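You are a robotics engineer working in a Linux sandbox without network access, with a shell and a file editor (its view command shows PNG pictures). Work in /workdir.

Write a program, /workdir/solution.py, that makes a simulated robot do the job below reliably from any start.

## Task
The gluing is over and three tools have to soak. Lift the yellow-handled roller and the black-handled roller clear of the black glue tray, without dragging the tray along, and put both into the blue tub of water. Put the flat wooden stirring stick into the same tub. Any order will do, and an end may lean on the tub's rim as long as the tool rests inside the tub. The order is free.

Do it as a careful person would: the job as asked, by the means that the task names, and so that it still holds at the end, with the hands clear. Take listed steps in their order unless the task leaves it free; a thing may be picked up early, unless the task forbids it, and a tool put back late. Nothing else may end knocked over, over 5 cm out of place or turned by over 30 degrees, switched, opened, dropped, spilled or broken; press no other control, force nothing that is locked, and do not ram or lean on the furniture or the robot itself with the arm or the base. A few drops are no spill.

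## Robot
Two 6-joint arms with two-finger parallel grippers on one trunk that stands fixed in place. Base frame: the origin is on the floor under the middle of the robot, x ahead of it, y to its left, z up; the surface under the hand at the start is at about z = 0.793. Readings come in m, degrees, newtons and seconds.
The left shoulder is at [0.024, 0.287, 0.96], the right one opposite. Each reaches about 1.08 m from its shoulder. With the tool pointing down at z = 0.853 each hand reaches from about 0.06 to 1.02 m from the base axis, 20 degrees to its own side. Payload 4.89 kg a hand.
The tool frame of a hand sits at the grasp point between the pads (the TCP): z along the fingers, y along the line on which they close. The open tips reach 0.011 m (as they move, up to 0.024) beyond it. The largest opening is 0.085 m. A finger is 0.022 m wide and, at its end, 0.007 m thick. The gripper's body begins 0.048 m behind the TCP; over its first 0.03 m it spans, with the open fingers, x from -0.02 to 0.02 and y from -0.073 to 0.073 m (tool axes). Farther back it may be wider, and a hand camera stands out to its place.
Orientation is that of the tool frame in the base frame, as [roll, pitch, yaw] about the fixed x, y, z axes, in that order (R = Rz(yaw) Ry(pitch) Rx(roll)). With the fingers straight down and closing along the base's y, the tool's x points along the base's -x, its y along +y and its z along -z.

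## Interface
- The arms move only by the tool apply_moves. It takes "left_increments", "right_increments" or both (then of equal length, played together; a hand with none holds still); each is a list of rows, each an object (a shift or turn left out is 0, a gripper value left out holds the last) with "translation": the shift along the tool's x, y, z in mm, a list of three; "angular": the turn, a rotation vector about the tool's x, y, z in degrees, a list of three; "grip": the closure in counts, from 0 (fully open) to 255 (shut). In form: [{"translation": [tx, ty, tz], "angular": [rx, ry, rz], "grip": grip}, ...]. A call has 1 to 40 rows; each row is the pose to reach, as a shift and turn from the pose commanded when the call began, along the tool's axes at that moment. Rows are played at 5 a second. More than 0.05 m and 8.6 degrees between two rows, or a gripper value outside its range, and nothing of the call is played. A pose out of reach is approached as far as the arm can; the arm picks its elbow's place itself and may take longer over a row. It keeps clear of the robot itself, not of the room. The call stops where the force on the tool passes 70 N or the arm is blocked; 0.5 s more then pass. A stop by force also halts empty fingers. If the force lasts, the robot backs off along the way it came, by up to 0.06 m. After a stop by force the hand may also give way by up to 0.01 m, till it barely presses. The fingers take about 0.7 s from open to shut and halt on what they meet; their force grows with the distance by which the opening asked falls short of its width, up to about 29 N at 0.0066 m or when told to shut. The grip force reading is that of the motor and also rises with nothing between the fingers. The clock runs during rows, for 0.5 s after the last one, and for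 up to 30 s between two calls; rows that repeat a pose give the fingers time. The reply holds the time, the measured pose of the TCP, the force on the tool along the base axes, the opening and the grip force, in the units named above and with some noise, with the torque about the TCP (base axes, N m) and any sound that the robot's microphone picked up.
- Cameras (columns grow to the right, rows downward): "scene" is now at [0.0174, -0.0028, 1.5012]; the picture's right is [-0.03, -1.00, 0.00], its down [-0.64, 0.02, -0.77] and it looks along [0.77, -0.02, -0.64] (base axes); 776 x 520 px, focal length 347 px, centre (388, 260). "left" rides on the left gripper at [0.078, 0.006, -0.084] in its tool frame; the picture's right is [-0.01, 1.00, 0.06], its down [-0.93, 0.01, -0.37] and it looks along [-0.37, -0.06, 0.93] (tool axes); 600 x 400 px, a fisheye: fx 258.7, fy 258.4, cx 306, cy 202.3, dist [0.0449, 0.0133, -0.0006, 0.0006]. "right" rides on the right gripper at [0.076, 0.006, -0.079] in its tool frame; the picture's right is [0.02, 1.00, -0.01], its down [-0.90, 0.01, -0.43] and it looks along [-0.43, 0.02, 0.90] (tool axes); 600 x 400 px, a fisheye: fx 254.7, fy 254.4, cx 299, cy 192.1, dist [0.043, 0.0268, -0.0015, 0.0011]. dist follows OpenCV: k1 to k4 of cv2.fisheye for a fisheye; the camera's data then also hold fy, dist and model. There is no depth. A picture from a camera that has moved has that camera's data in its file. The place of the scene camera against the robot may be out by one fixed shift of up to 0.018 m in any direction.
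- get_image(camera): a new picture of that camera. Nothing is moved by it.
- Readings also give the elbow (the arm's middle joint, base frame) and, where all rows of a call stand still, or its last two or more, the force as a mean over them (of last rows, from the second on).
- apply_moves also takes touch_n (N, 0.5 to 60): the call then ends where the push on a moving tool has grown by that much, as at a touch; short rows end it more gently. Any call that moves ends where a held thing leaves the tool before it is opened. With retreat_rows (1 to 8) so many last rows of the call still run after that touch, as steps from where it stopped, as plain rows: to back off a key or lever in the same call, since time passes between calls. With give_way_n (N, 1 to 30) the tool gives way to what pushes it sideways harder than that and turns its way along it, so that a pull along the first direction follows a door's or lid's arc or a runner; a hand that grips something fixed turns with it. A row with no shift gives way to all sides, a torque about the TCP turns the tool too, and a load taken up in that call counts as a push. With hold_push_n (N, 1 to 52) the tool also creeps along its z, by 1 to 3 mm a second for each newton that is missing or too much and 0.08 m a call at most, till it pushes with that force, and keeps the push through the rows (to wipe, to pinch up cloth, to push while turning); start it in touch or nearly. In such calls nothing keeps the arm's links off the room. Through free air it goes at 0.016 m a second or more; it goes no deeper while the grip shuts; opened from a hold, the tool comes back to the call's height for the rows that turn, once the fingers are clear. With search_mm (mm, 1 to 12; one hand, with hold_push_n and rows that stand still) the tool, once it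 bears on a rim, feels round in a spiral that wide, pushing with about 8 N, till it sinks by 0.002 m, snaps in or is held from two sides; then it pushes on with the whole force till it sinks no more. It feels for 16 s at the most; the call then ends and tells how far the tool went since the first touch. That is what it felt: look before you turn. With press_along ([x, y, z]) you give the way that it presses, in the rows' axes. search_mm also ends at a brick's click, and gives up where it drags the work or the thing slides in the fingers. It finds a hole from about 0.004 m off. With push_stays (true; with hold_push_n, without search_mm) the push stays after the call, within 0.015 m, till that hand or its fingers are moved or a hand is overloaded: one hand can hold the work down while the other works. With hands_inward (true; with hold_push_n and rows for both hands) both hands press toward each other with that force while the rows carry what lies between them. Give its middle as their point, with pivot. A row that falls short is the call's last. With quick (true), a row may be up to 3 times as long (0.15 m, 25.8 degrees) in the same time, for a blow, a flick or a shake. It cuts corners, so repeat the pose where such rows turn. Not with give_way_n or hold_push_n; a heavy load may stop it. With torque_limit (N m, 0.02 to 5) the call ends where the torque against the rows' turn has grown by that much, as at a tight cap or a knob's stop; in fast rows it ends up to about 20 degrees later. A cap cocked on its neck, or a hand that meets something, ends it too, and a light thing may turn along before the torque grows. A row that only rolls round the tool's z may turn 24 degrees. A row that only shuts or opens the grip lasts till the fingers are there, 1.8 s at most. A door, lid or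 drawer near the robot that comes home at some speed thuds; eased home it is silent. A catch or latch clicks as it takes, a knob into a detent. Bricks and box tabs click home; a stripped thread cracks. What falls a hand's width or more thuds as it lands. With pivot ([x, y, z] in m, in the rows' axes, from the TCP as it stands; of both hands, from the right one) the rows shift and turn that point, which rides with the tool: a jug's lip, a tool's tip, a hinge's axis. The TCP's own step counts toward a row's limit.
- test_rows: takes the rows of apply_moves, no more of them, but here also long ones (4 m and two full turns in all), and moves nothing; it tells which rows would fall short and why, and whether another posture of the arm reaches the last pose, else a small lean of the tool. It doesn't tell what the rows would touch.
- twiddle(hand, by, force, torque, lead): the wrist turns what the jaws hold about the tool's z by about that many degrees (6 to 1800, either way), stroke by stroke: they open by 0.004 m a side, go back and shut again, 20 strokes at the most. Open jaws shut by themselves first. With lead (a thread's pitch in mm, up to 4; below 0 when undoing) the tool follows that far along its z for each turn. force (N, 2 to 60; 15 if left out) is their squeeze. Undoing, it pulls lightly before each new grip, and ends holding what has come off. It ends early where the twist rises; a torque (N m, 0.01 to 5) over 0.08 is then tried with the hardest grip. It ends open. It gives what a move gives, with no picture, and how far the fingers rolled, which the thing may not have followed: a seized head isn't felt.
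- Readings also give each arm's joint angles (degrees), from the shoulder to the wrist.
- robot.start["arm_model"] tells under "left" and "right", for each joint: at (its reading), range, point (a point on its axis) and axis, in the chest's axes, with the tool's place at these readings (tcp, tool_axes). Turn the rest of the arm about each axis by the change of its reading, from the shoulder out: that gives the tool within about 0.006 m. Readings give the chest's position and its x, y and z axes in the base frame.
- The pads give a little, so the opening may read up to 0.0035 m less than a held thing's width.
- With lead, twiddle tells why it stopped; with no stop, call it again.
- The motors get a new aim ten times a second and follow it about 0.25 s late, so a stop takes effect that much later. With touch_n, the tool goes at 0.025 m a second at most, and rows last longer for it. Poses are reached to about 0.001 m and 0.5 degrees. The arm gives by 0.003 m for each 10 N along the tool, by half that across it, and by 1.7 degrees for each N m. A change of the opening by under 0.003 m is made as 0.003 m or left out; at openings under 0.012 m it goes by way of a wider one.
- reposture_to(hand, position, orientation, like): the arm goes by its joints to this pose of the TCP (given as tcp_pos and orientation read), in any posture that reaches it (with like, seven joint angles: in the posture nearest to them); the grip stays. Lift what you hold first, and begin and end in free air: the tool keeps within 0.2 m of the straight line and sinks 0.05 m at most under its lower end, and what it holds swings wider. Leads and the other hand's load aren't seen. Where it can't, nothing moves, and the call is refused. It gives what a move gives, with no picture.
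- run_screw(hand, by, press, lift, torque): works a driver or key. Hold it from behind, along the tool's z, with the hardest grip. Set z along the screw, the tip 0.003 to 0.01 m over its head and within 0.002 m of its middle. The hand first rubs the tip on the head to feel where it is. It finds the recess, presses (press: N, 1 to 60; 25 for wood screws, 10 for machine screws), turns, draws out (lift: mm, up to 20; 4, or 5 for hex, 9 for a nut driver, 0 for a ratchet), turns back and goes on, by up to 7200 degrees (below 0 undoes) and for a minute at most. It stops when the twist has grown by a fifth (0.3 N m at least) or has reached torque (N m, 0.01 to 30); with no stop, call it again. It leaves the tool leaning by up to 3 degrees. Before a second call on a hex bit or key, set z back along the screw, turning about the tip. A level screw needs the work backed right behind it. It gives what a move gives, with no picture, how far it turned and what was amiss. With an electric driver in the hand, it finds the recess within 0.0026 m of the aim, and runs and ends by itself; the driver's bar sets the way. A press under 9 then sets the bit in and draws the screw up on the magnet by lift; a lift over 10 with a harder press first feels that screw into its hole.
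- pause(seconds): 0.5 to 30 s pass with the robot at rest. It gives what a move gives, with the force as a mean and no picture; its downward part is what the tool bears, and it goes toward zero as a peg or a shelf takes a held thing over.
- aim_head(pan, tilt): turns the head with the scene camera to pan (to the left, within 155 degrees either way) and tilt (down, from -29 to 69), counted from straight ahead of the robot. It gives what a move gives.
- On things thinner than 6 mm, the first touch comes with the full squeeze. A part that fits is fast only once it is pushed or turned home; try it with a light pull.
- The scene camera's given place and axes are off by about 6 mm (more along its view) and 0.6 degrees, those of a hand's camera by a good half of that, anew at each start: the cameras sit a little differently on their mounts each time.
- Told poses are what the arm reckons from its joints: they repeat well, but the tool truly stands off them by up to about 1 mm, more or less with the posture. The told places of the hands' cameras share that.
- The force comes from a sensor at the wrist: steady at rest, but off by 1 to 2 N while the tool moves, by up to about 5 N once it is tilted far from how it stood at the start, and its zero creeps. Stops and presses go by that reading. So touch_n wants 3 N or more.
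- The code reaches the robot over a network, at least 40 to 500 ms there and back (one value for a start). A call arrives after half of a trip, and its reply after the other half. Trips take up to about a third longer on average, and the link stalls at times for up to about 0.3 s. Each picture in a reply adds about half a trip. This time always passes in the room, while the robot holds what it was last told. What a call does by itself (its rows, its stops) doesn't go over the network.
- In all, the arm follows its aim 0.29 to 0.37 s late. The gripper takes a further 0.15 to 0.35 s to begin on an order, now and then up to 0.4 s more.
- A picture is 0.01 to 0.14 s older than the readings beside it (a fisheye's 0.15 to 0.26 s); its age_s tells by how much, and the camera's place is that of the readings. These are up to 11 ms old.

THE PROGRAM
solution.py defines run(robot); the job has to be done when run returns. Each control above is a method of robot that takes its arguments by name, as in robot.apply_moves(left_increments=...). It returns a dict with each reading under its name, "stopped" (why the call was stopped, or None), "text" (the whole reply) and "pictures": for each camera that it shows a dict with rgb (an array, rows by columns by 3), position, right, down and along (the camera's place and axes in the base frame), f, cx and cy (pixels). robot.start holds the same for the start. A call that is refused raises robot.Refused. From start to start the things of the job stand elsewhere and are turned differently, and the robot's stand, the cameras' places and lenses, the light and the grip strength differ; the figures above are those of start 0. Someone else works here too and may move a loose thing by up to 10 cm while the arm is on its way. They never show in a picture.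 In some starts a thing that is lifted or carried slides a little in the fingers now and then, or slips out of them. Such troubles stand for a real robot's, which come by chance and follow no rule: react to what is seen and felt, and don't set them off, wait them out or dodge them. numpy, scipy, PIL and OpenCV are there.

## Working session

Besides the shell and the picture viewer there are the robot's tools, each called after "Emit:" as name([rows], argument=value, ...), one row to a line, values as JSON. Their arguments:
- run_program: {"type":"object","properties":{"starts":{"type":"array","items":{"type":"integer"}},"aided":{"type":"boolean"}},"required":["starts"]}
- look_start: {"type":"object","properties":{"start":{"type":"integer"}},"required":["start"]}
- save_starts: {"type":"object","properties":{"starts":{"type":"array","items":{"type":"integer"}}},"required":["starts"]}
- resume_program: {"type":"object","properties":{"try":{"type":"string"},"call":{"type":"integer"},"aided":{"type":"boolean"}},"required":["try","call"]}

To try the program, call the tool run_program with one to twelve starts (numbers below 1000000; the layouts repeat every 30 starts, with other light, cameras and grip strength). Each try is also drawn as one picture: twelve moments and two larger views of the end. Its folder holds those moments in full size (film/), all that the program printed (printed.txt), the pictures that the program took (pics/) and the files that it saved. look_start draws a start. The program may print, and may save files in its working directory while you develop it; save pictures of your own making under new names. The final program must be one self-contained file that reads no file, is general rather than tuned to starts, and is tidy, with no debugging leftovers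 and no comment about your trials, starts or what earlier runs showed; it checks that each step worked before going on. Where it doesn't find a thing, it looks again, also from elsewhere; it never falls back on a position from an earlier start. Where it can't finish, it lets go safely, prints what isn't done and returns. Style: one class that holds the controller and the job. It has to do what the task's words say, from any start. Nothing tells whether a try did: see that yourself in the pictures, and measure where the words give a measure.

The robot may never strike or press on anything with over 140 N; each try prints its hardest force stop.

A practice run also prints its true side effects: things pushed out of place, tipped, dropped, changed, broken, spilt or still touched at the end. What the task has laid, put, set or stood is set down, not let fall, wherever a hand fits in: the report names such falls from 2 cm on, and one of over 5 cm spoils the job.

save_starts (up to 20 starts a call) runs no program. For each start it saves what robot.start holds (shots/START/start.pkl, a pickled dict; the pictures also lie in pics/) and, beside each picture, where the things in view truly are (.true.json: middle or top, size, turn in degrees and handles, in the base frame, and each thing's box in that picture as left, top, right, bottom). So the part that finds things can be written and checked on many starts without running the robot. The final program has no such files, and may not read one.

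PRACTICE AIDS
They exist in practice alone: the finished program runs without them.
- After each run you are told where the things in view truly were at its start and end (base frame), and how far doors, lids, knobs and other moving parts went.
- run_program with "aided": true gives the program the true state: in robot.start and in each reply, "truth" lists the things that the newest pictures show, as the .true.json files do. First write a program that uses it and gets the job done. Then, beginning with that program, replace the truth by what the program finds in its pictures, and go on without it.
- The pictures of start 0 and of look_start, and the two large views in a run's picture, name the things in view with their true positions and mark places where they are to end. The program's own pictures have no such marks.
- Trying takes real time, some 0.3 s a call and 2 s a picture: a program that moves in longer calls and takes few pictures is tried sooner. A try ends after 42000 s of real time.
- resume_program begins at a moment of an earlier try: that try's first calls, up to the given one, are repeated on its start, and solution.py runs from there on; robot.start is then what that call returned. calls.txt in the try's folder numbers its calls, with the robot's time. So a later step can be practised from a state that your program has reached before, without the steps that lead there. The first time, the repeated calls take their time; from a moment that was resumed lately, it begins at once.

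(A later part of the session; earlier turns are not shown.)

```bash
cd /workdir/dev && sed -n 420,650p job.py; cat debug.py dry.py rec.py mk.sh
```

```text
                return options[best]
        raise Setback(f"{LABELS[name]} is out of reach")

    def approach(self, hand, name):
        """Bring the fingers just over a tool, measuring it on the way.  Returns the pose for the grip."""
        opening = 0.030 if name == "stick" else 0.042
        choice = self.choose_grasp(hand, name, opening)
        above = raised(grasp_pose(self.last_seen[name], *choice), 0.14)
        sides = np.array([above + pose_at(side * 0.07 * ahead(above[3] + 90) + (0, 0, 0.04)) for side in (1, -1)])
        self.travel(hand, sides[np.argmax(self.gaps(sides, FULL_OPENING))])
        views = [self.look(hand)]
        self.move(hand, above)
        views.append(self.look(hand))
        self.refit(views, name, (0.006, 0.006, 0.008, 2, 4, 0 if name == "stick" else 4))
        if self.lies_flat(name):
            self.last_seen[name] = at_height(self.last_seen[name], self.bench + STICK_HALF[2]) * [1, 1, 1, 1, 0, 0]
        self.grip(hand, opening)
        self.move(hand, raised(grasp_pose(self.last_seen[name], *choice), 0.045))
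        self.refit([self.look(hand)], name, (0.003, 0.003, 0, 1.5, 0, 0))
        return grasp_pose(self.last_seen[name], *choice)

    def lies_flat(self, name):
        return name == "stick" and self.last_seen[name][2] < self.bench + 0.011

    def take(self, hand, name):
        """Feel down beside a tool and shut the fingers on it."""
        grasp = self.approach(hand, name)
        flat, thing = self.lies_flat(name), self.last_seen[name]
        reach = tip_reach(self.opening(hand))
        grasp[2] = max(grasp[2], self.bench + reach + (-0.008 if flat else 0.003))
        self.move(hand, at_height(grasp, thing[2] + reach + (0.013 if flat else 0.016)))
        tare = self.readings[f"{hand}_contact_force"][2]
        touched = self.move(hand, grasp, step=0.002, touch=4)
        tips = self.pose(hand)[2] - reach
        if tips > thing[2] + (0.010 if flat else -0.005):
            self.missed_grips[name] += 1
            raise Setback(f"the fingers did not get down beside {LABELS[name]}")
        if flat:
            thing = at_height(thing, tips + STICK_HALF[2])
        elif touched:       # the tips must not rub on the tray as they shut
            self.move(hand, raised(self.pose(hand), 0.003))
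        self.grip(hand, 0)
        here = self.pose(hand)
        self.held = SimpleNamespace(name=name, pose=compose(invert(here), thing), taken_at=here, tare=tare)
        try:
            self.check_grip(hand)
        except Setback:
            self.missed_grips[name] += 1
            raise
        if flat:
            self.bench = tips

    def take_roller(self, hand, name):
        """Grip the handle and ease the roller up, weighing it to be sure that the tray stays behind."""
        self.take(hand, name)
        self.move(hand, raised(self.held.taken_at, 0.025), step=0.004)
        if self.held.tare - self.readings[f"{hand}_contact_force"][2] > 2.2:
            self.missed_grips[name] += 1
            raise Setback(f"something comes up with {LABELS[name]}")

    def take_stick(self, hand):
        """Pinch the stick, bring it to where there is room, and get a firm hold on its middle."""
        for _ in range(3):
            self.take(hand, "stick")
            if not self.lies_flat("stick"):
                return
            self.shift_to_free_bench(hand)
            if abs(self.held.pose[0]) < 0.012:
                self.seat_stick(hand)
                return
            self.put_back(hand)
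        raise Setback("the middle of the stirring stick is out of the fingers' reach")

    def shift_to_free_bench(self, hand):
        """Skim the stick over the bench to the nearest place with room for tilting the hand."""
        here = self.pose(hand)
        steps = np.linspace(-0.18, 0.18, 13)
        changes = np.array([pose_at((x, y, 0), turn) for x, y, turn in product(steps, steps, range(-90, 91, 15))
                            if turn == 0 or abs(here[3] + turn) < 115])
        ways = np.linspace(here, here + changes, 8)
        tilted = np.array([ways[-1] + pose_at((0, 0, 0), pitch=sign * (ROCKING_ANGLE + 3)) for sign in (1, -1)])
        room = self.room(placed_at_each(ways, placed(self.held.pose, tool_balls("stick")[::3, :3]))).min(-1)
        cost = (np.linalg.norm(changes[:, :2], axis=1) + 0.0006 * abs(changes[:, 3])
                + 20 * lack(self.gaps(tilted, self.opening(hand)).min(0), 0.025)
                + 60 * lack(self.gaps(ways, self.opening(hand)), 0.008).mean(0)
                + 10 * lack(room[-1], 0.035) + 10 * lack(room, 0.02).mean(0))
        change = changes[np.argmin(cost)]
        if change.any():
            self.move(hand, raised(here, 0.004), raised(here + change, 0.004), step=0.015)
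            self.held.taken_at = here + change

    def seat_stick(self, hand):
        """Rock the hand so that the bench levers the stick, end after end, up from the tips onto the pads."""
        reach = tip_reach(self.opening(hand))
        tips = placed(self.pose(hand), (0, 0, -reach))
        heading = self.pose(hand)[3]
        swings = [0, *[ROCKING_ANGLE, -ROCKING_ANGLE] * 7, 9]
        pitches = along_path(np.array(swings)[:, None], 5.6)[:, 0]
        poses = []
        for pitch in pitches:
            height = self.bench + 0.002 + 0.011 * abs(np.sin(np.radians(pitch)))
            pivot = pose_at((*tips[:2], height), heading, pitch)
            poses.append(pose_at(placed(pivot, (0, 0, reach)), heading, pitch))
        self.play(hand, poses)
        self.move(hand, pose_at((*tips[:2], self.bench + reach + 0.012), heading))
        self.held.pose[2] = -reach / 2

    # ---- laying down

    def carrying_height(self):
        tops = [(balls_at(self.soaking[name], tool_balls(name))[:, 2:].sum(1)).max() for name in self.soaking]
        return self.last_seen["tub"][2] + max([0, *tops]) + (0.032 if self.held.name == "stick" else 0.062)

    def plan_delivery(self, hand):
        """Waypoints to a hover over the best place in the tub, followed by the pose for letting go."""
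        name, tub = self.held.name, self.last_seen["tub"]
        rests, cost = resting_poses(name, self.held.pose[5], self.soaking)
        rests = np.column_stack([placed(tub, rests[:, :3]), rests[:, 3:] + tub[3:]])
        levels = rests * [1, 1, 0, 1, 0, 1] + pose_at((0, 0, self.carrying_height()))
        levels[:, :3] -= ahead(rests[:, 3]) * NAP_REACH * (1 - np.cos(np.radians(rests[:, 4:5])))
        hovers, goals = (compose(poses, invert(self.held.pose)) for poses in (levels, rests))
        goals[:, 3] = hovers[:, 3] + wrap(goals[:, 3] - hovers[:, 3])
        gaps = self.gaps(np.linspace(hovers, raised(goals, 0.014), 7), self.opening(hand)).min(0)
        change = hovers - self.pose(hand)
        cost += 10 * lack(gaps, 0.008) + 0.05 * np.linalg.norm(change[:, :2], axis=1) + 1e-4 * abs(wrap(change[:, 3]))
        order = [index for index in np.argsort(cost) if gaps[index] > -0.012]
        for heading in dict.fromkeys(rests[order, 3]):
            best = next(index for index in order if rests[index, 3] == heading)
            path = self.carrying_path(hand, hovers[best], goals[best])
            if path:
                return path
        raise Setback(f"there is no clear way into the tub for {LABELS[name]}")

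    def deliver(self, hand):
        """Carry the load over the tub, look again, lower it in by feel and let go."""
        for _ in range(6):
            view = self.look(hand)
            self.watch_load(hand, view)
            self.watch_tub(hand, view)
            *way, hover, goal = self.plan_delivery(hand)
            change = hover - self.pose(hand)
            if np.linalg.norm(change[:2]) > 0.03 or abs(change[3]) > 12:
                self.move(hand, *way, hover)
                continue
            self.move(hand, hover)
            if not self.move(hand, raised(goal, 0.014), touch=6):
                depth = 0 if self.held.name == "stick" else 0.008
                self.move(hand, raised(goal, -depth), step=0.002, touch=3)
            if self.pose(hand)[2] < goal[2] + 0.024:
                self.release(hand)
                return
            self.move(hand, hover)
        raise Setback(f"{LABELS[self.held.name]} does not go down into the tub")

    def put_back(self, hand):
        """Set the load down where it was taken."""
        spot, here = self.held.taken_at, self.pose(hand)
        if here[2] > spot[2] + 0.03:
            above = at_height(spot, max(self.carrying_height(), spot[2] + 0.03))
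            self.move(hand, *(self.carrying_path(hand, above, raised(spot, 0.03)) or [here]))
        self.move(hand, at_height(self.pose(hand), spot[2]), step=0.003, touch=4)
        self.release(hand)

    def release(self, hand):
        """Open just enough, draw the fingers straight up into the free air and open them wide."""
        if self.held:
            self.grip(hand, 0.034 if self.held.name == "stick" else 0.048)
            self.held = None
        here = self.pose(hand)
        if here[2] < self.bench + 0.2:
            self.move(hand, raised(here, 0.04), step=0.01)
        self.move(hand, self.overhead(hand, here))
        self.grip(hand, FULL_OPENING)

    def recover(self, hand):
        """Leave the hand empty and clear after a setback."""
        for _ in range(2):
            try:
                self.put_back(hand) if self.held else self.release(hand)
                return
            except Setback as setback:
                print(f"While letting go: {setback}.")
        self.release(hand)

    # ---- the whole

    def soak(self, name):
        """Try a few times to get one tool into the tub."""
        for _ in range(ATTEMPTS):
            if name in self.soaking:
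                return
            if not self.find(name):
                print(f"Could not find {LABELS[name]}.")
                return
            hand, delivered = nearer_hand(self.last_seen[name]), None
            try:
                self.take_stick(hand) if name == "stick" else self.take_roller(hand, name)
                self.deliver(hand)
                delivered = name
            except Setback as setback:
                print(f"Setback: {setback}.")
                self.recover(hand)
            self.inspect_tub(delivered)

    def run(self):
        try:
            self.survey()
            for name in TOOLS * 2:
                self.soak(name)
        except (Setback, self.robot.Refused) as reason:
            print(f"Giving up: {reason}.")
        for hand in sorted(SIDE, key=self.opening):
            try:
                if self.held:
                    self.recover(hand)
                self.park(hand)
            except (Setback, self.robot.Refused) as reason:
                print(f"The {hand} hand could not withdraw: {reason}.")
        missing = [LABELS[name] for name in TOOLS if name not in self.soaking]
        print(f"Not done, not seen in the tub: {', '.join(missing)}." if missing else "All three tools are in the tub.")


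def run(robot):
    SoakingJob(robot).run()


# ================= development only
import pickle, time, traceback
np.set_printoptions(precision=1, suppress=True, linewidth=200)
_T0 = time.time(); _T = {}; _N = [0]; _J = []
def _log(*a):
    with open('log.txt', 'a') as f: print(*a, file=f)
def _mm(p): return np.array(p) * [1e3, 1e3, 1e3, 1, 1, 1]
def _true(name):
    o = _T.get({'tub': 'rinsing tub', 'stick': 'stirring stick', 'box': 'plain gift box'}.get(name, name + ' glue roller'))
    if o is None: return None
    if name == 'tub': return pose_at(np.array(o['centre']) + [0, 0, .04], o['yaw'])
    if name == 'stick': return pose_at(o['centre'], o['yaw'], o['tilt'])
    if name == 'box': return pose_at(o['centre'], o['yaw'] + 90)
    p = pose_at(o['centre'], wrap(o['yaw'] + 90), o['tilt'])
    return pose_at(placed(p, [-.0667, .0108, 0]), *p[3:])
class _Robot:
    def __init__(s, r): s.r = r; s.start = r.start; s.Refused = r.Refused; s.note(r.start)
    def note(s, rep):
        for o in rep.get('truth') or []: _T[o['name']] = o
    def __getattr__(s, n):
        def call(**kw):
            rep = getattr(s.r, n)(**kw); s.note(rep); _N[0] += 1; j = _J[0]
            h = 'left' if 'left_increments' in kw else 'right'
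            if n == 'apply_moves':
                j.readings = rep; x = ''
                if j.held and _true(j.held.name) is not None: x = 'true-in-hand %s' % _mm(compose(invert(j.pose(h)), _true(j.held.name)))[[0, 2, 4]]
                st = rep['stopped']; st = 'TOUCH' if st and 'as much as' in st else st or ''
                st += ' '.join(k + ':' + str(v) for k, v in rep.items() if 'out of reach' in k)
                _log(_N[0], 't%.0f' % rep['time_s'], h[0], len(kw[h + '_increments']), _mm(j.pose(h)), 'F', rep[h + '_contact_force'], 'w%.1f' % (rep[h + '_grip_width'] * 1e3), st, x, *[v for k, v in rep.items() if 'sound' in k or 'heard' in k])
            if n == 'test_rows' and h + ' hand would fall short' in rep: _log(_N[0], 'test', rep['text'][:110])
            if n == 'get_image':
                c = kw['camera']
                pickle.dump(dict(pic=rep['pictures'][c], truth=dict(_T), cam=c, hand=j.pose(c) if c in SIDE else None, opening=j.opening(c) if c in SIDE else None, shift=j.camera_shift[c], tint=j.bench_tint.get(c), last_seen=dict(j.last_seen), bench=j.bench), open('v_%03d_%s.pkl' % (_N[0], c), 'wb'))
                _log(_N[0], 'picture', c, 'wall %.0f' % (time.time() - _T0))
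            return rep
        return call
_judge, _convincing = judge, convincing
def judge(views, name, pose):
    s = _judge(views, name, pose); s.name = name; return s
def convincing(s, *a, **k):
    ok = _convincing(s, *a, **k); who = traceback.extract_stack()[-2].name; t = _true(s.name) if s.name != 'fingers' else None; e = ''
    if t is not None and s.pose[2] > .5:
        d = s.pose - t; d[3] = wrap(d[3], 360 if s.name in NAP_HALF else 180); e = 'err %s' % _mm(d)[:5]
    _log('   SEE', who, s.name, 'ok' if ok else 'NO', _mm(s.pose), 'e%.2f c%.2f s%.2f' % (s.edge, s.colour, s.seen), e)
    return ok
_print = print
def print(*a, **k):
    _print(*a, **k)
    if 'file' not in k: _log('PRINT', *a)
def run(robot):
    job = SoakingJob(_Robot(robot)); _J.append(job); t = time.process_time()
    if '_scenario' in globals(): _scenario(job)
    try: job.run()
    except Exception: _log(traceback.format_exc()); raise
    _log('END cpu %.0f' % (time.process_time() - t), {k: _mm(v).round().tolist() for k, v in job.soaking.items()}, 'bench', job.bench)
def _scenario(job):
    plan = job.plan_delivery
    def dry(hand):
        path = plan(hand)
        if job.held.name == 'stick': path[-1][2] = max(path[-1][2], job.last_seen['tub'][2] - 0.008)
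        return path
    job.plan_delivery = dry
import glob,pickle,time,sys,re
exec(open('/workdir/dev/head.py').read()+open('/workdir/dev/job.py').read())
from data import true_pose,err,draw,crop,sheet
def files(run,s): return sorted(glob.glob(f'/workdir/runs/{run}_start{s}/v_*.pkl'))
def load(f):
    d=SimpleNamespace(**pickle.load(open(f,'rb')))
    d.view=make_view(d.pic,d.tint,d.hand,d.opening,d.shift); return d
def at(run,s,n): return load(glob.glob(f'/workdir/runs/{run}_start{s}/v_{n:03d}_*.pkl')[0])
def tagged(pattern,who):
    """pictures that were followed by a SEE <who> line"""
    for lf in sorted(glob.glob(f'/workdir/runs/{pattern}/log.txt')):
        last=None
        for line in open(lf):
            m=re.match(r'(\d+) picture (\w+)',line)
            if m: last=lf.replace('log.txt','v_%03d_%s.pkl'%(int(m[1]),m[2]))
            if 'SEE '+who in line and last: yield last; last=None
from data import start
from scipy.optimize import least_squares
_M=start(0)['arm_model']
def fk(hand,q):
    m=_M[hand]; P=np.vstack([m['point'],m['tcp'],np.array(m['tcp'])+.1*np.array(m['tool_axes']).T[[0,2]]])
    for i in reversed(range(7)):
        P[i:]=Rotation.from_rotvec(np.multiply(m['axis'][i],q[i]-m['at'][i]),degrees=True).apply(P[i:]-P[i])+P[i]
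    return P+[0,0,.96]
def arm_balls(hand,pose,opening):
    want=placed(pose,[(0,0,0),(-.1,0,0),(0,0,-.1)]); q0=np.array(_M[hand]['at']); q0[6]+=SIDE[hand]*pose[3]
    r=least_squares(lambda q:(fk(hand,q)[7:]-want).ravel(),q0); assert r.cost<1e-4,r.cost
    P=fk(hand,r.x)
    chain=np.vstack([P[3:6],placed(pose,(0,0,.25))])
    return np.vstack([along_path(np.column_stack([chain,[.07]*4]),.04),balls_at(pose,hand_balls(opening))])
cd /workdir/dev; cat head.py job.py "$@" > ../solution.py; python3 -m py_compile ../solution.py && wc -l ../solution.py
```

```bash
cd /workdir && ls runs | grep 017; ls runs/017_start48 | head -20; sed -E 's/ +/ /g' runs/017_start48/log.txt | grep -v picture | cut -c1-170 | head -90
```

```text
017_start32
017_start33
017_start35
017_start36
017_start40
017_start41
017_start43
017_start44
017_start45
017_start48
017_start49
017_start65
calls.txt
film
film.png
log.txt
pics
printed.txt
solution.py
v_003_left.pkl
v_005_left.pkl
v_008_right.pkl
v_010_right.pkl
v_012_scene.pkl
v_014_right.pkl
v_015_scene.pkl
v_017_right.pkl
v_020_right.pkl
v_022_right.pkl
v_025_right.pkl
v_039_left.pkl
v_042_right.pkl
2 t3 l 5 [ 460.7 240.1 1122.7 -0. 22.1 -0.1] F [-0.2, 1.4, 0.1] w85.2 
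4 t6 l 5 [ 459.2 339.4 1123.4 0. 22.1 -0.1] F [0.0, 0.6, 0.1] w85.2 
 SEE calibrate fingers ok [-5.3 2.1 4.8 0. 0. 0. ] e0.80 c1.00 s1.00 
6 t10 l 13 [ 480.6 620.7 1124.1 0.1 -0.2 0.3] F [-0.5, 0.2, 0.3] w85.2 
7 t12 r 7 [ 459.6 -240. 1123.6 -0. 22. -0.2] F [0.2, 0.1, 1.0] w85.2 
9 t15 r 5 [ 460.1 -340.4 1122.3 0. 22. 0.1] F [0.2, 0.4, 1.0] w85.2 
 SEE calibrate fingers ok [3.3 1.9 0.4 0. 0. 0. ] e0.86 c1.00 s1.00 
11 t19 r 13 [ 479.6 -620.4 1122.5 -0.1 -0.1 0.2] F [0.2, 0.0, 0.0] w85.2 
13 t28 r 22 [ 533.5 20.2 1041.2 -0.1 0. -0.3] F [0.3, 0.2, 0.0] w85.2 
 SEE inspect_tub tub ok [500.6 47.4 874.4 -24.4 0. 0. ] e0.97 c0.95 s0.70 err [-1.4 0.4 0.4 0.6 0. ]
 SEE contents black NO [356.3 -34.4 905.7 62.7 21.7 103.6] e0.50 c0.52 s0.74 err [-368.2 -348.4 56.3 63.7 19.7]
 SEE contents yellow NO [319.4 32. 915.7 -15.5 28.5 -76.9] e0.56 c0.00 s0.56 err [-404.1 -188. 66.4 -14.5 26.5]
 SEE contents stick NO [473.3 -13.1 832.8 -23.9 1.5 0. ] e0.57 c0.29 s1.00 err [-63.7 349.9 36.8 2.1 1.5]
 SEE survey tub ok [530.2 18.6 867.2 -25.1 0. 0. ] e0.90 c0.83 s0.85 err [ 28.2 -28.4 -6.8 -0.1 0. ]
 SEE survey box ok [ 849.7 -295.3 930.4 -1.7 0. 0. ] e0.86 c0.98 s0.86 err [ 6.7 -7.3 0.4 0.3 0. ]
16 t45 r 14 [ 579. -370.4 1123.3 -0.1 0. 0.2] F [0.5, 0.3, 0.0] w85.2 
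 SEE find stick ok [ 535.9 -361.4 792. -26.2 -1.6 0. ] e0.89 c1.00 s1.00 err [-1.1 1.6 -4. -0.2 -1.6]
19 t50 r 13 [ 505.1 -423.9 976. -26. -1.5 -0.1] F [0.2, 0.2, 0.2] w85.2 
21 t52 r 4 [ 536.3 -361. 936.3 -26. -1.5 -0.1] F [0.0, -0.1, -0.4] w85.2 
 SEE refit stick ok [ 537.1 -362.3 795.7 -26.1 0.9 0. ] e0.94 c1.00 s1.00 err [ 0.1 0.7 -0.3 -0.1 0.9]
23 t54 r 2 [ 536.2 -361. 936.4 -26. -1.5 -0.1] F [0.3, -0.1, -0.2] w29.6 
24 t56 r 5 [ 536.9 -362.5 845.5 -26.1 0.1 0.3] F [0.6, 0.3, 0.4] w29.6 
 SEE refit stick ok [ 534.9 -361.9 796.4 -26.1 0. 0. ] e0.94 c1.00 s1.00 err [-2.1 1.1 0.4 -0.1 0. ]
26 t58 r 3 [ 535. -362.4 833.1 -26.1 -0.1 -0.2] F [-0.1, 0.5, 0.2] w29.6 
27 t61 r 14 [ 535.1 -361.8 818.2 -26.1 -0.1 -0.2] F [0.6, 0.1, 0.8] w29.6 TOUCH 
28 t64 r 2 [ 534.9 -361.7 818.9 -26.1 -0.1 -0.2] F [0.6, 0.1, 3.1] w18.0 
29 t66 r 9 [ 534.8 -361.8 822. -56.3 -0.1 -0.2] F [0.6, -0.1, 0.1] w18.0 true-in-hand [ 2.5 -22. -0.1]
30 t75 r 39 [ 537.8 -365.5 822.8 -56.3 11.2 -0. ] F [0.4, 0.6, 0.3] w18.0 true-in-hand [ 2.4 -16.6 12.2]
31 t84 r 38 [ 529.8 -354.4 825. -56.4 -21.8 0.5] F [1.4, -2.6, 5.2] w17.6 true-in-hand [ 2.8 -11.9 -9.8]
32 t92 r 38 [ 536.1 -361.9 822.2 -56.5 -0.8 0.2] F [0.0, 0.2, 0.2] w0.0 stopped in row 38 (right hand): the force on the tool passed its limit at 136 N (the readings are 
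PRINT Setback: the stirring stick is not in the fingers.
33 t93 r 7 [ 536. -361.3 830.4 -56.5 -1.1 0.3] F [0.1, 0.4, 0.0] w0.0 stopped in row 2 (right hand): the held thing left the tool; the commanded pose is now the measured 
PRINT While letting go: stopped in row 2 (right hand): the held thing left the tool; the commanded pose is now the measured one.
34 t95 r 7 [ 536. -361.6 870.4 -56.5 -1. 0.3] F [0.0, 0.5, 0.0] w0.0 
35 t98 r 8 [ 535.5 -361.2 1124.7 -56.5 -0.2 -0.2] F [0.1, -0.1, -0.4] w0.0 
36 t100 r 2 [ 535.6 -361.3 1124.6 -56.5 -0.2 -0.2] F [0.0, 0.1, -0.4] w85.2 
37 t103 r 12 [ 480.5 -620. 1123.1 -0.1 -0.1 0. ] F [0.2, 0.5, 0.0] w85.2 
38 t108 l 20 [ 510.7 47.8 1044.8 0.2 -0.1 -0.1] F [-0.1, 0.0, -0.2] w85.2 
 SEE inspect_tub tub ok [501.6 46.2 875.4 -24.9 0. 0. ] e0.97 c0.96 s0.70 err [-0.4 -0.8 1.4 0.1 0. ]
 SEE contents black NO [364.6 20.2 921.8 47.1 9.1 -25.9] e0.35 c0.96 s0.70 err [-359.9 -293.7 72.5 48.1 7.1]
 SEE contents yellow NO [329. 35.7 915.2 -19.2 16.3 73.9] e0.57 c0.37 s0.56 err [-394.5 -184.3 65.9 -18.2 14.3]
 SEE contents stick NO [470.6 -13.2 833.3 -24.4 -2.4 0. ] e0.63 c0.39 s1.00 err [-65.4 354.8 37.3 31.6 -2.4]
40 t117 l 18 [ 481.8 619.5 1125.3 -0.3 0. -0. ] F [0.1, 0.4, -0.4] w85.2 
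41 t120 r 11 [ 575.1 -362.1 1125.6 -0.1 -0.1 0. ] F [0.1, -0.5, -0.3] w85.2 
 SEE find stick ok [ 534.4 -365.5 791. -56.3 -2.9 0. ] e0.83 c1.00 s1.00 err [-1.6 2.5 -5. -0.3 -2.9]
44 t126 r 17 [ 476.1 -404.1 975.1 -56.2 -2.8 0.2] F [0.3, 0.4, 0.6] w85.2 
46 t128 r 4 [ 534.9 -365.3 934.4 -56.2 -2.7 -0.1] F [-0.2, -0.2, 0.3] w85.2 
 SEE refit stick ok [ 533.6 -363.6 796.8 -56. -0.5 0. ] e0.91 c1.00 s1.00 err [-2.4 4.4 0.8 -0. -0.5]
48 t131 r 2 [ 534.8 -365.3 934.4 -56.2 -2.7 -0.1] F [-0.4, 0.1, 0.1] w29.6 
49 t132 r 4 [ 533. -363.9 846.1 -56.2 -0.4 0.1] F [0.4, 0.0, 0.4] w29.6 
 SEE refit stick ok [ 533.6 -364.7 796.6 -55.9 0. 0. ] e0.91 c1.00 s1.00 err [-2.4 3.3 0.6 0.1 0. ]
51 t135 r 3 [ 534. -364.7 833.3 -55.7 0.3 -0.1] F [0.4, 0.0, 0.6] w29.6 
52 t137 r 14 [ 533.8 -364.7 818. -55.7 0.3 -0.1] F [-0.1, 0.3, 0.5] w29.6 TOUCH 
53 t139 r 2 [ 533.7 -364.6 818.8 -55.7 0.2 0. ] F [-0.4, 0.4, 2.2] w18.0 
54 t148 r 39 [ 536.5 -368.4 821.9 -55.9 11.1 -0.1] F [0.3, 0.6, 0.4] w18.0 true-in-hand [ 3.3 -15.6 13.1]
55 t157 r 38 [ 528.9 -357.4 825.3 -55.8 -21.8 0.3] F [1.0, -2.8, 4.7] w17.6 true-in-hand [ 3.8 -11.5 -9.8]
56 t166 r 38 [ 534.9 -366.8 820.7 -55.9 8. -0.3] F [-1.1, 1.3, 4.7] w17.6 true-in-hand [ 4.7 -6.1 19. ]
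57 t167 r 4 [ 534.2 -364.8 828.7 -55.8 0.8 0.1] F [0.5, -0.1, -0.4] w17.6 true-in-hand [ 3.7 -5.6 3.8]
 SEE watch_load stick ok [ 3.2 -0.4 -8.5 0.1 2.7 0. ] e0.92 c0.95 s0.70 
 SEE watch_tub tub ok [499.8 47.5 875.4 -24.9 0. 0. ] e0.91 c0.83 s0.43 err [-2.2 0.5 1.4 0.1 0. ]
61 t176 r 28 [498.5 49.5 914.6 -59.7 -3. -0.2] F [0.1, -0.1, -0.2] w17.6 true-in-hand [ 3.9 -6.8 -3. ]
 SEE watch_load stick ok [ 3.3 -0. -8.2 0.2 2.2 0. ] e0.94 c0.99 s0.68 
 SEE watch_tub tub ok [501.5 48.5 875.4 -24.4 0. 0. ] e0.84 c0.84 s0.58 err [-0.5 1.5 1.4 0.6 0. ]
65 t180 r 3 [499.5 49.3 915.3 -60.1 -2.2 0.3] F [0.1, -0.2, 0.3] w17.6 true-in-hand [ 3.9 -6.5 -1.2]
66 t182 r 4 [500.2 49.7 881.5 -60.1 -2. -0.2] F [0.4, 0.3, 0.5] w17.6 true-in-hand [ 3.9 -6.6 -1. ]
67 t185 r 10 [499.8 49.3 867.3 -60.1 -2.3 0.2] F [0.4, 0.6, 0.6] w17.6 true-in-hand [ 4.6 -6.5 -1.3]
68 t187 r 2 [499.8 49.2 867.4 -60.1 -2.3 0.2] F [0.4, 0.2, 0.7] w34.0 true-in-hand [ 3.2 -39.6 -2.3]
69 t190 r 7 [499.8 48.8 907.3 -60.1 -2.3 0.2] F [0.3, -0.1, -0.4] w34.0 
70 t192 r 7 [ 499.9 50. 1124.5 -60.1 -0.2 0.1] F [0.4, -0.3, 0.2] w34.0 
71 t194 r 2 [ 500. 50.1 1124.4 -60.1 -0.2 0.1] F [0.4, 0.0, 0.1] w85.2 
72 t199 r 19 [ 478.5 -620. 1125.5 0. 0.3 -0. ] F [0.0, 0.3, 0.4] w85.2 
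73 t204 l 20 [ 511.7 45.9 1043.9 0.2 0.1 0. ] F [-0.2, 0.1, -0.1] w85.2 
 SEE inspect_tub tub ok [501.5 46.2 875.8 -25.1 0. 0. ] e0.97 c0.97 s0.70 err [-0.5 -0.8 1.8 -0.1 0. ]
 SEE contents black NO [ 652.3 123.8 927.7 -158.2 18. 37.4] e0.26 c0.75 s1.00 err [ -72.3 -190.2 78.4 -157.2 16. ]
 SEE contents yellow NO [331.2 -11.2 915.4 38.3 20.8 151.6] e0.37 c0.80 s0.50 err [-392.4 -231.1 66. 39.3 18.8]
 SEE contents stick ok [502.8 43.1 829.5 -59.7 3.7 0. ] e0.96 c1.00 s1.00 err [ 0.8 -1.9 1.5 0.3 3.7]
75 t212 l 15 [ 842.4 307.6 1124.7 0.2 0.1 0. ] F [-0.6, 0.5, -0.5] w85.2 
 SEE find black ok [726. 314.4 833. -1. -2.6 -1.3] e0.77 c1.00 s0.94 err [ 1.5 0.4 -16.3 0. -4.6]
78 t217 l 12 [ 703.3 385.6 1015.9 -1.2 -2.7 -0.1] F [-0.3, 0.2, -0.6] w85.2 
80 t220 l 4 [701.4 314.3 975.3 -1.2 -2.5 0.1] F [0.2, 0.5, -0.6] w85.2 
 SEE refit black ok [726. 313.1 849. -0.6 1.7 0.2] e0.83 c1.00 s0.95 err [ 1.5 -0.8 -0.3 0.4 -0.3]
82 t222 l 2 [701.3 314.6 975.4 -1.2 -2.5 0. ] F [0.2, 0.7, -0.7] w42.4 
83 t224 l 4 [700.9 313.6 899.1 -0.6 1.4 0. ] F [-0.2, 0.6, 0.0] w42.4 
 SEE refit black ok [726.8 313.8 849. -0.4 1.7 0.2] e0.81 c1.00 s0.73 err [ 2.3 -0.2 -0.3 0.6 -0.3]
85 t226 l 3 [701.9 314.6 887.2 -0.6 1.8 0. ] F [-0.8, 0.6, -0.7] w42.4 
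86 t231 l 19 [701.7 314.1 853.6 -0.1 1.8 -0. ] F [-0.4, 0.4, -0.4] w42.4 
87 t233 l 2 [701.6 314.1 853.7 -0.1 1.8 -0. ] F [-0.5, 0.5, -0.3] w17.2 
88 t236 l 9 [701.7 313.5 878.4 -0.1 1.9 -0. ] F [-0.2, 0.3, -1.4] w17.2 true-in-hand [22.8 -3.3 0.1]
 SEE watch_load black ok [24.6 -0.3 -5.2 -0.5 2.5 0.2] e0.77 c1.00 s0.27 
 SEE watch_tub tub ok [498.8 47.6 875.8 -25.2 0. 0. ] e0.91 c0.79 s0.44 err [-3.2 0.6 1.8 -0.2 0. ]
```

```bash
cd /workdir && grep -n "stopped" runs/017_start48/log.txt runs/017_start32/log.txt | sed -E 's/ +/ /g' | cut -c1-700; sed -E 's/ +/ /g' runs/017_start32/log.txt | grep -v picture | cut -c1-170 | sed -n 15,42p; sed -n 28,36p runs/017_start48/calls.txt | cut -c1-400; cat runs/017_start48/printed.txt
```

```text
runs/017_start48/log.txt:41:32 t92 r 38 [ 536.1 -361.9 822.2 -56.5 -0.8 0.2] F [0.0, 0.2, 0.2] w0.0 stopped in row 38 (right hand): the force on the tool passed its limit at 136 N (the readings are from after the stop); the commanded pose is now the measured one true-in-hand [ 4.7 -26.3 -0.8]
runs/017_start48/log.txt:43:33 t93 r 7 [ 536. -361.3 830.4 -56.5 -1.1 0.3] F [0.1, 0.4, 0.0] w0.0 stopped in row 2 (right hand): the held thing left the tool; the commanded pose is now the measured one 
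runs/017_start48/log.txt:44:PRINT While letting go: stopped in row 2 (right hand): the held thing left the tool; the commanded pose is now the measured one.
runs/017_start32/log.txt:39:30 t69 r 38 [ 598.3 -418.2 818.7 67.8 6.9 0.1] F [-0.4, -0.1, 0.5] w0.0 stopped in row 12 (right hand): the held thing left the tool; the commanded pose is now the measured one true-in-hand [ 0.5 -26.8 -6.9]
runs/017_start32/log.txt:41:31 t70 r 7 [ 598.3 -418. 834.9 67.8 6.8 0.1] F [-0.4, 0.2, -0.3] w0.0 stopped in row 3 (right hand): the held thing left the tool; the commanded pose is now the measured one 
runs/017_start32/log.txt:42:PRINT While letting go: stopped in row 3 (right hand): the held thing left the tool; the commanded pose is now the measured one.
 SEE survey box ok [ 920.8 -255.5 923.9 -12.2 0. 0. ] e0.89 c0.92 s0.71 err [-1.2 1.5 -2.1 -0.2 0. ]
16 t40 r 14 [ 634.9 -418.7 1117.1 0. -0.1 0.2] F [-0.4, -0.2, -0.1] w85.3 
 SEE find stick ok [ 596.9 -417.9 788.2 67.8 1.8 0. ] e0.97 c1.00 s1.00 err [ 0.9 1.1 -3.8 -0.2 1.8]
19 t45 r 18 [ 531.4 -391.2 972.2 68. 1.7 -0.2] F [-0.3, 0.0, 0.2] w85.3 
21 t47 r 4 [ 597.3 -418.6 931.6 68. 1.9 0.2] F [-0.1, -0.1, 0.3] w85.3 
 SEE refit stick ok [ 596.2 -419.1 788.5 68.1 0.1 0. ] e0.97 c1.00 s1.00 err [ 0.2 -0.1 -3.5 0.1 0.1]
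23 t49 r 2 [ 597.3 -418.6 931.6 68. 1.9 0.2] F [-0.3, -0.1, 0.1] w30.0 
24 t51 r 5 [ 595.9 -419.1 838.9 68. 0.3 0.1] F [0.1, 0.0, 0.4] w30.0 
 SEE refit stick ok [ 596.3 -419.1 789.9 68. 0. 0. ] e0.98 c1.00 s1.00 err [ 0.3 -0.1 -2.1 0. 0. ]
26 t52 r 3 [ 596.3 -419.1 826.9 68. -0.4 -0.2] F [-0.4, 0.1, 0.5] w30.0 
27 t55 r 14 [ 596.6 -419.7 813.4 68. 0.2 0.1] F [-0.2, -0.2, 0.3] w30.0 TOUCH 
28 t56 r 2 [ 596.7 -420. 814.1 68. 0.3 0.1] F [0.7, -0.6, 2.1] w18.0 
29 t65 r 39 [ 598.1 -414.9 817.5 67.9 10.9 -0.2] F [0.0, 0.1, -0.1] w18.0 true-in-hand [ 0.8 -16.6 -9.9]
30 t69 r 38 [ 598.3 -418.2 818.7 67.8 6.9 0.1] F [-0.4, -0.1, 0.5] w0.0 stopped in row 12 (right hand): the held thing left the tool; the commanded pose is now the measur
PRINT Setback: the stirring stick is not in the fingers.
31 t70 r 7 [ 598.3 -418. 834.9 67.8 6.8 0.1] F [-0.4, 0.2, -0.3] w0.0 stopped in row 3 (right hand): the held thing left the tool; the commanded pose is now the measured 
PRINT While letting go: stopped in row 3 (right hand): the held thing left the tool; the commanded pose is now the measured one.
32 t72 r 7 [ 597.9 -418.1 874.7 67.8 6.8 0.1] F [-0.4, 0.0, -0.4] w0.0 
33 t74 r 8 [ 598.4 -418. 1120. 68. 0.2 -0.1] F [-0.4, 0.2, -0.3] w0.0 
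34 t76 r 2 [ 598.5 -418. 1119.9 68. 0.2 -0.1] F [-0.4, 0.4, -0.3] w84.8 
35 t80 r 16 [ 590.2 -22.2 1041.4 -0.1 0. 0.2] F [-0.1, 0.1, 0.0] w84.8 
 SEE inspect_tub tub ok [578.8 -22.8 868.4 60.5 0. 0. ] e0.98 c0.96 s0.70 err [-0.2 0.2 -1.6 0.5 0. ]
 SEE contents black NO [423.3 12.4 909.9 -39.2 20.4 77.7] e0.38 c0.79 s0.74 err [-314.6 -329.9 65.6 -42.2 18.4]
 SEE contents yellow NO [395.9 -55.8 909.3 -15. 26.6 74.1] e0.53 c0.77 s0.60 err [-347. -304.1 65. -18. 24.6]
 SEE contents stick NO [634.9 -55.5 828.2 59.5 0.3 0. ] e0.69 c0.37 s1.00 err [ 36.9 365.5 36.2 -8.5 0.3]
37 t87 r 14 [ 636.3 -420.4 1119.6 -0.1 0. 0.2] F [-0.4, 0.0, -0.2] w84.8 
 SEE find stick ok [ 597.6 -422.3 786.7 68. -1.4 0. ] e0.96 c1.00 s1.00 err [-0.4 -1.3 -5.3 0. -1.4]
40 t93 r 18 [ 532.1 -395.8 970.7 68.3 -1.2 -0.1] F [-0.3, -0.1, -0.1] w84.8 
28 63.5 s apply_moves
29 66.5 s apply_moves
30 75.2 s apply_moves
31 83.7 s apply_moves
32 92.1 s apply_moves
33 93.1 s apply_moves
34 95.4 s apply_moves
35 98.0 s apply_moves
36 100.1 s apply_moves
Setback: the stirring stick is not in the fingers.
While letting go: stopped in row 2 (right hand): the held thing left the tool; the commanded pose is now the measured one.
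All three tools are in the tub.
```

View /workdir/runs/017_start48/film.png

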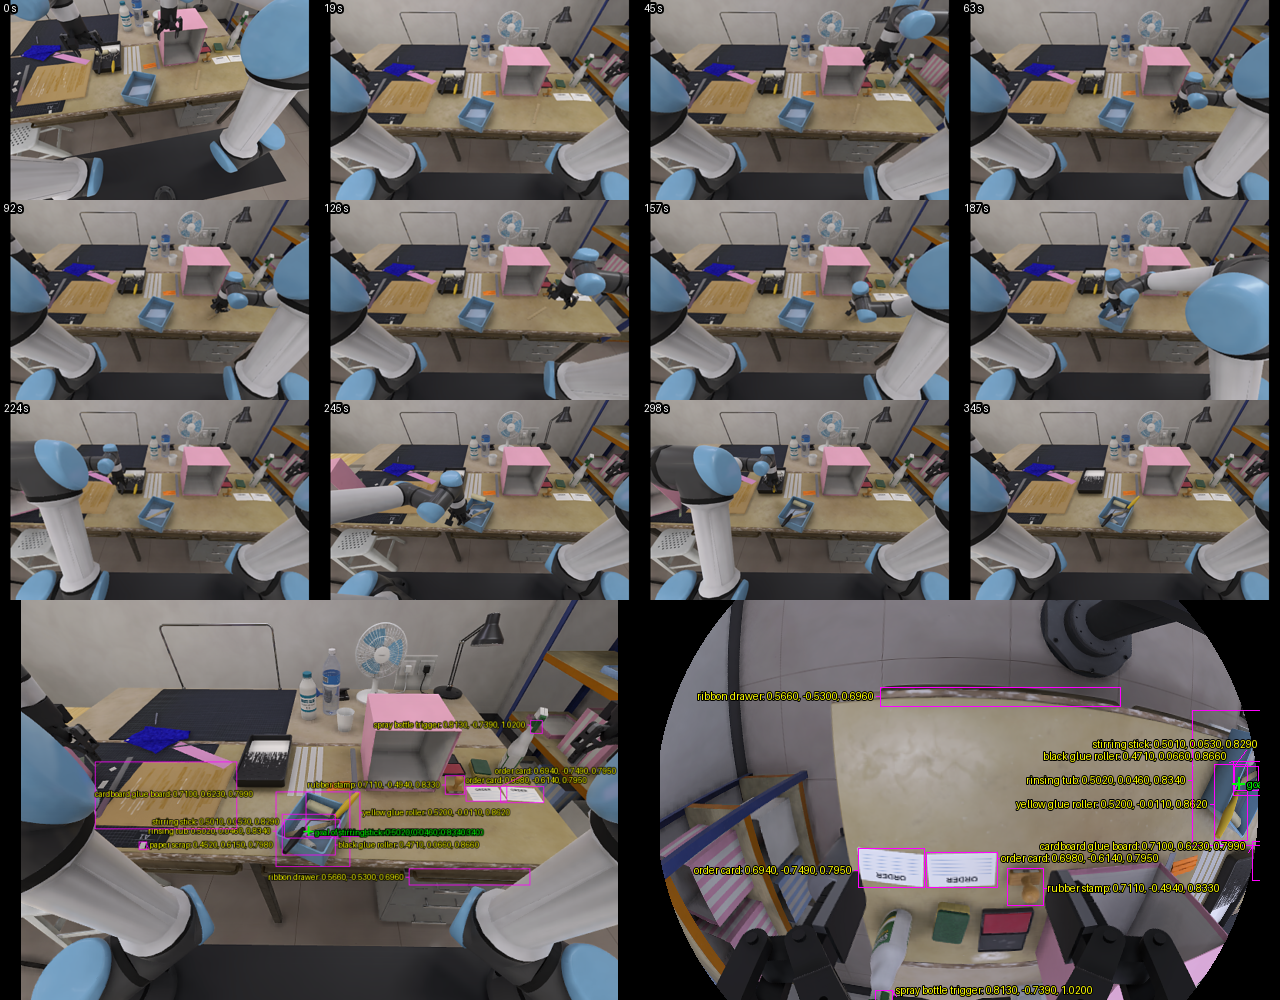

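```bash
cd /workdir && grep -H -B1 "left the tool\|passed its limit" runs/*/log.txt | grep -v PRINT | sed -E 's/ +/ /g; s/the commanded pose is now the measured one//; s/runs.//; s/.log.txt//' | cut -c1-230; grep -H "Setback" runs/*/printed.txt | sed 's/runs.//; s/.printed.txt//' | sort | uniq -c | cut -c1-150
```

```text
004_start5- CHANGE held stirring stick [-0. -0.001 0.023] [-0.04 -0.018 0.139] [0.463, -0.223, 0.794] 114.0 0
004_start5:right aim [0.494 0.077 0.932] at [0.4619, -0.1778, 0.9329] [-179.5, 0.4, 116.4] F [-0.7, 0.6, -0.1] T [-0.08, -0.11, 0.01] w 0.0 38.7 stopped in row 4 (right hand): the held thing left the tool;  t 23.5
--
004_start5- CHANGE held stirring stick [ 0. -0.001 0.023] [ 0.019 -0.091 0.165] [0.373, -0.242, 0.766] 127.0 132
004_start5:right aim [ 0.463 -0.223 0.932] at [0.4627, -0.2223, 0.9318] [179.8, 0.2, 114.1] F [-0.1, -0.3, 0.2] T [0.03, 0.0, 0.0] w 0.0 46.1 stopped in row 3 (right hand): the held thing left the tool;  t 39.7
--
004_start8- CHANGE held stirring stick [ 0. -0. 0.023] [-0. 0. 0.136] [0.649, -0.348, 0.798] 157.0 0
004_start8:right aim [ 0.649 -0.348 0.936] at [0.6488, -0.3477, 0.9337] [-179.9, 0.1, 157.0] F [0.4, -0.1, -0.1] T [0.01, 0.08, -0.02] w 0.0 69.7 stopped in row 3 (right hand): the held thing left the tool;  t 25.0
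--
004_start9- CHANGE held stirring stick [-0. -0. 0.022] [0.001 0.011 0.108] [0.535, 0.24, 0.831] -176.0 179
004_start9:right aim [0.535 0.229 0.938] at [0.5338, 0.2288, 0.9385] [180.0, 0.0, 167.8] F [-0.2, -0.4, 0.2] T [0.08, -0.04, -0.02] w 0.0 35.3 stopped in row 9 (right hand): the held thing left the tool;  t 23.4
--
005_start5-right aim [ 0.55 -0.4 0.852] at [0.5505, -0.3998, 0.8516] [-179.5, -0.2, 116.4] F [-0.2, 0.9, 0.3] T [-0.14, -0.02, 0.0] w 0.0179 16.6 None t 12.5
005_start5:right aim [ 0.55 -0.2 0.852] at [0.5504, -0.1984, 0.8519] [180.0, 0.1, 115.9] F [-0.7, -0.2, -0.3] T [0.03, -0.11, 0.01] w 0.0143 0.1 stopped in row 5 (right hand): the held thing left the tool;  t 14.5
--
005_start5-right aim [ 0.55 -0.4 0.852] at [0.5497, -0.4005, 0.8526] [-180.0, -0.2, 116.0] F [-0.2, 1.2, -0.3] T [-0.17, -0.01, 0.0] w 0.0179 15.8 None t 25.5
005_start5:right aim [ 0.55 -0.2 0.852] at [0.5498, -0.2018, 0.8509] [-179.4, 0.7, 116.0] F [-0.2, 0.4, 0.8] T [-0.04, -0.03, 0.0] w 0.0151 0.0 stopped in row 6 (right hand): the held thing left the tool;  t 27.4
--
005_start5-right aim [ 0.55 -0.3 0.852] at [0.55, -0.3004, 0.851] [-179.8, -0.1, 116.0] F [0.2, 0.2, -0.5] T [-0.02, 0.03, -0.02] w 0.0179 56.9 None t 54.1
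005_start5:right aim [ 0.55 -0.4 0.852] at [0.5497, -0.4004, 0.8523] [180.0, 0.1, 116.0] F [-0.1, 0.2, -0.2] T [-0.02, -0.01, -0.01] w 0.0 42.8 stopped in row 3 (right hand): the held thing left the tool;  t 55.7
--
005_start8-right aim [ 0.55 -0.4 0.856] at [0.5502, -0.3998, 0.8561] [179.9, 0.1, 156.9] F [0.5, 0.0, 0.0] T [0.0, 0.1, -0.02] w 0.0178 27.2 None t 13.3
005_start8:right aim [ 0.55 -0.2 0.856] at [0.5494, -0.1996, 0.8558] [-180.0, 0.1, 156.9] F [0.1, -0.1, -0.2] T [0.02, 0.02, -0.01] w 0.014 0.1 stopped in row 5 (right hand): the held thing left the tool;  t 15.4
--
005_start8-right grip 210 at [0.5493, -0.2999, 0.8218] F [-0.3, 0.6, 0.4] w 0.0178 31.3 None t 84.3
005_start8:right aim [ 0.55 -0.3 0.856] at [0.5503, -0.2999, 0.8555] [-179.8, -0.2, 159.0] F [-0.1, 0.2, -0.7] T [-0.02, 0.01, -0.01] w 0.0136 0.2 stopped in row 1 (right hand): the held thing left the tool;  t 85.6
--
005_start8-right grip 255 at [0.5442, -0.3139, 0.8217] F [-0.3, 0.0, 2.9] w 0.0178 94.7 None t 96.2
005_start8:right aim [ 0.544 -0.314 0.856] at [0.5444, -0.314, 0.8562] [-179.7, -0.2, 159.8] F [-0.3, 0.4, -0.4] T [-0.08, -0.03, -0.02] w 0.0 51.8 stopped in row 1 (right hand): the held thing left the tool;  t 97.6
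--
005_start9-right aim [ 0.55 -0.2 0.858] at [0.5492, -0.1993, 0.8573] [-180.0, 0.1, 135.1] F [-0.1, -0.9, 0.0] T [0.13, -0.04, -0.02] w 0.018 21.5 None t 15.2
005_start9:right aim [ 0.55 -0.4 0.858] at [0.5499, -0.289, 0.8579] [179.9, 0.3, 135.1] F [0.0, 0.4, 0.6] T [-0.07, 0.01, -0.01] w 0.0156 0.0 stopped in row 3 (right hand): the held thing left the tool;  t 16.4
--
005_start9-right aim [ 0.55 -0.4 0.858] at [0.5498, -0.3996, 0.8584] [-179.9, 0.2, 135.0] F [-0.6, -0.2, 0.2] T [0.02, -0.09, -0.01] w 0.018 21.2 None t 82.4
005_start9:right aim [ 0.55 -0.3 0.858] at [0.5507, -0.2998, 0.8587] [-179.8, 0.2, 135.0] F [-0.4, -0.7, 0.2] T [0.1, -0.07, -0.01] w 0.0128 0.0 stopped in row 3 (right hand): the held thing left the tool;  t 83.8
--
006_start5-right aim [ 0.55 -0.4 0.852] at [0.549, -0.4004, 0.852] [180.0, 0.0, -90.0] F [-0.1, 0.9, -0.2] T [-0.13, -0.02, 0.0] w 0.0179 27.2 None t 63.7
006_start5:right aim [ 0.55 -0.25 0.852] at [0.5504, -0.2784, 0.8516] [-179.8, -0.5, -90.0] F [-0.7, 0.3, 0.3] T [-0.03, -0.11, 0.0] w 0.0143 0.1 stopped in row 4 (right hand): the held thing left the tool;  t 65.1
--
006_start8-right aim [ 0.55 -0.4 0.856] at [0.5499, -0.4001, 0.8555] [180.0, 0.1, -89.9] F [0.1, -0.3, -0.2] T [0.03, 0.02, 0.0] w 0.0178 94.4 None t 106.7
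006_start8:right aim [ 0.55 -0.3 0.856] at [0.5503, -0.3, 0.8557] [180.0, -0.1, -89.9] F [0.1, 0.1, -0.4] T [-0.02, 0.01, 0.0] w 0.0 60.0 stopped in row 3 (right hand): the held thing left the tool;  t 108.3
--
006_start8-right aim [ 0.55 -0.25 0.856] at [0.5506, -0.2492, 0.8561] [-179.9, -0.1, -90.4] F [-0.4, 0.1, -0.2] T [-0.01, -0.04, -0.03] w 0.0178 35.7 None t 138.7
006_start8:right aim [ 0.55 -0.4 0.856] at [0.5505, -0.401, 0.8558] [-179.9, -0.1, -89.7] F [0.1, -0.1, -0.5] T [-0.01, 0.04, 0.01] w 0.0136 0.1 stopped in row 4 (right hand): the held thing left the tool;  t 140.5
--
017_start32-29 t65 r 39 [ 598.1 -414.9 817.5 67.9 10.9 -0.2] F [0.0, 0.1, -0.1] w18.0 true-in-hand [ 0.8 -16.6 -9.9]
017_start32:30 t69 r 38 [ 598.3 -418.2 818.7 67.8 6.9 0.1] F [-0.4, -0.1, 0.5] w0.0 stopped in row 12 (right hand): the held thing left the tool;  true-in-hand [ 0.5 -26.8 -6.9]
017_start32:31 t70 r 7 [ 598.3 -418. 834.9 67.8 6.8 0.1] F [-0.4, 0.2, -0.3] w0.0 stopped in row 3 (right hand): the held thing left the tool;  
--
017_start48-31 t84 r 38 [ 529.8 -354.4 825. -56.4 -21.8 0.5] F [1.4, -2.6, 5.2] w17.6 true-in-hand [ 2.8 -11.9 -9.8]
017_start48:32 t92 r 38 [ 536.1 -361.9 822.2 -56.5 -0.8 0.2] F [0.0, 0.2, 0.2] w0.0 stopped in row 38 (right hand): the force on the tool passed its limit at 136 N (the readings are from after the stop);  true-in-hand [ 4.7 -26.3 
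017_start48:33 t93 r 7 [ 536. -361.3 830.4 -56.5 -1.1 0.3] F [0.1, 0.4, 0.0] w0.0 stopped in row 2 (right hand): the held thing left the tool;  
      1 009_start1:Setback: the stirring stick is not where it was seen.
      8 010_start0:Setback: the fingers did not get down beside the stirring stick.
      1 010_start12:Setback: the tub is not to be seen.
      1 010_start12:Setback: the yellow-handled roller is not to be seen in the fingers.
      1 010_start4:Setback: the yellow-handled roller is not to be seen in the fingers.
      8 012_start5:Setback: the yellow-handled roller is out of reach.
      1 012_start9:Setback: the stirring stick is not where it was seen.
      1 017_start32:Setback: the stirring stick is not in the fingers.
      8 017_start35:Setback: the stirring stick is not where it was seen.
      1 017_start36:Setback: the stirring stick is not where it was seen.
      1 017_start41:Setback: the stirring stick is not where it was seen.
      1 017_start44:Setback: the stirring stick is not where it was seen.
      8 017_start45:Setback: the stirring stick is not where it was seen.
      1 017_start48:Setback: the stirring stick is not in the fingers.
```

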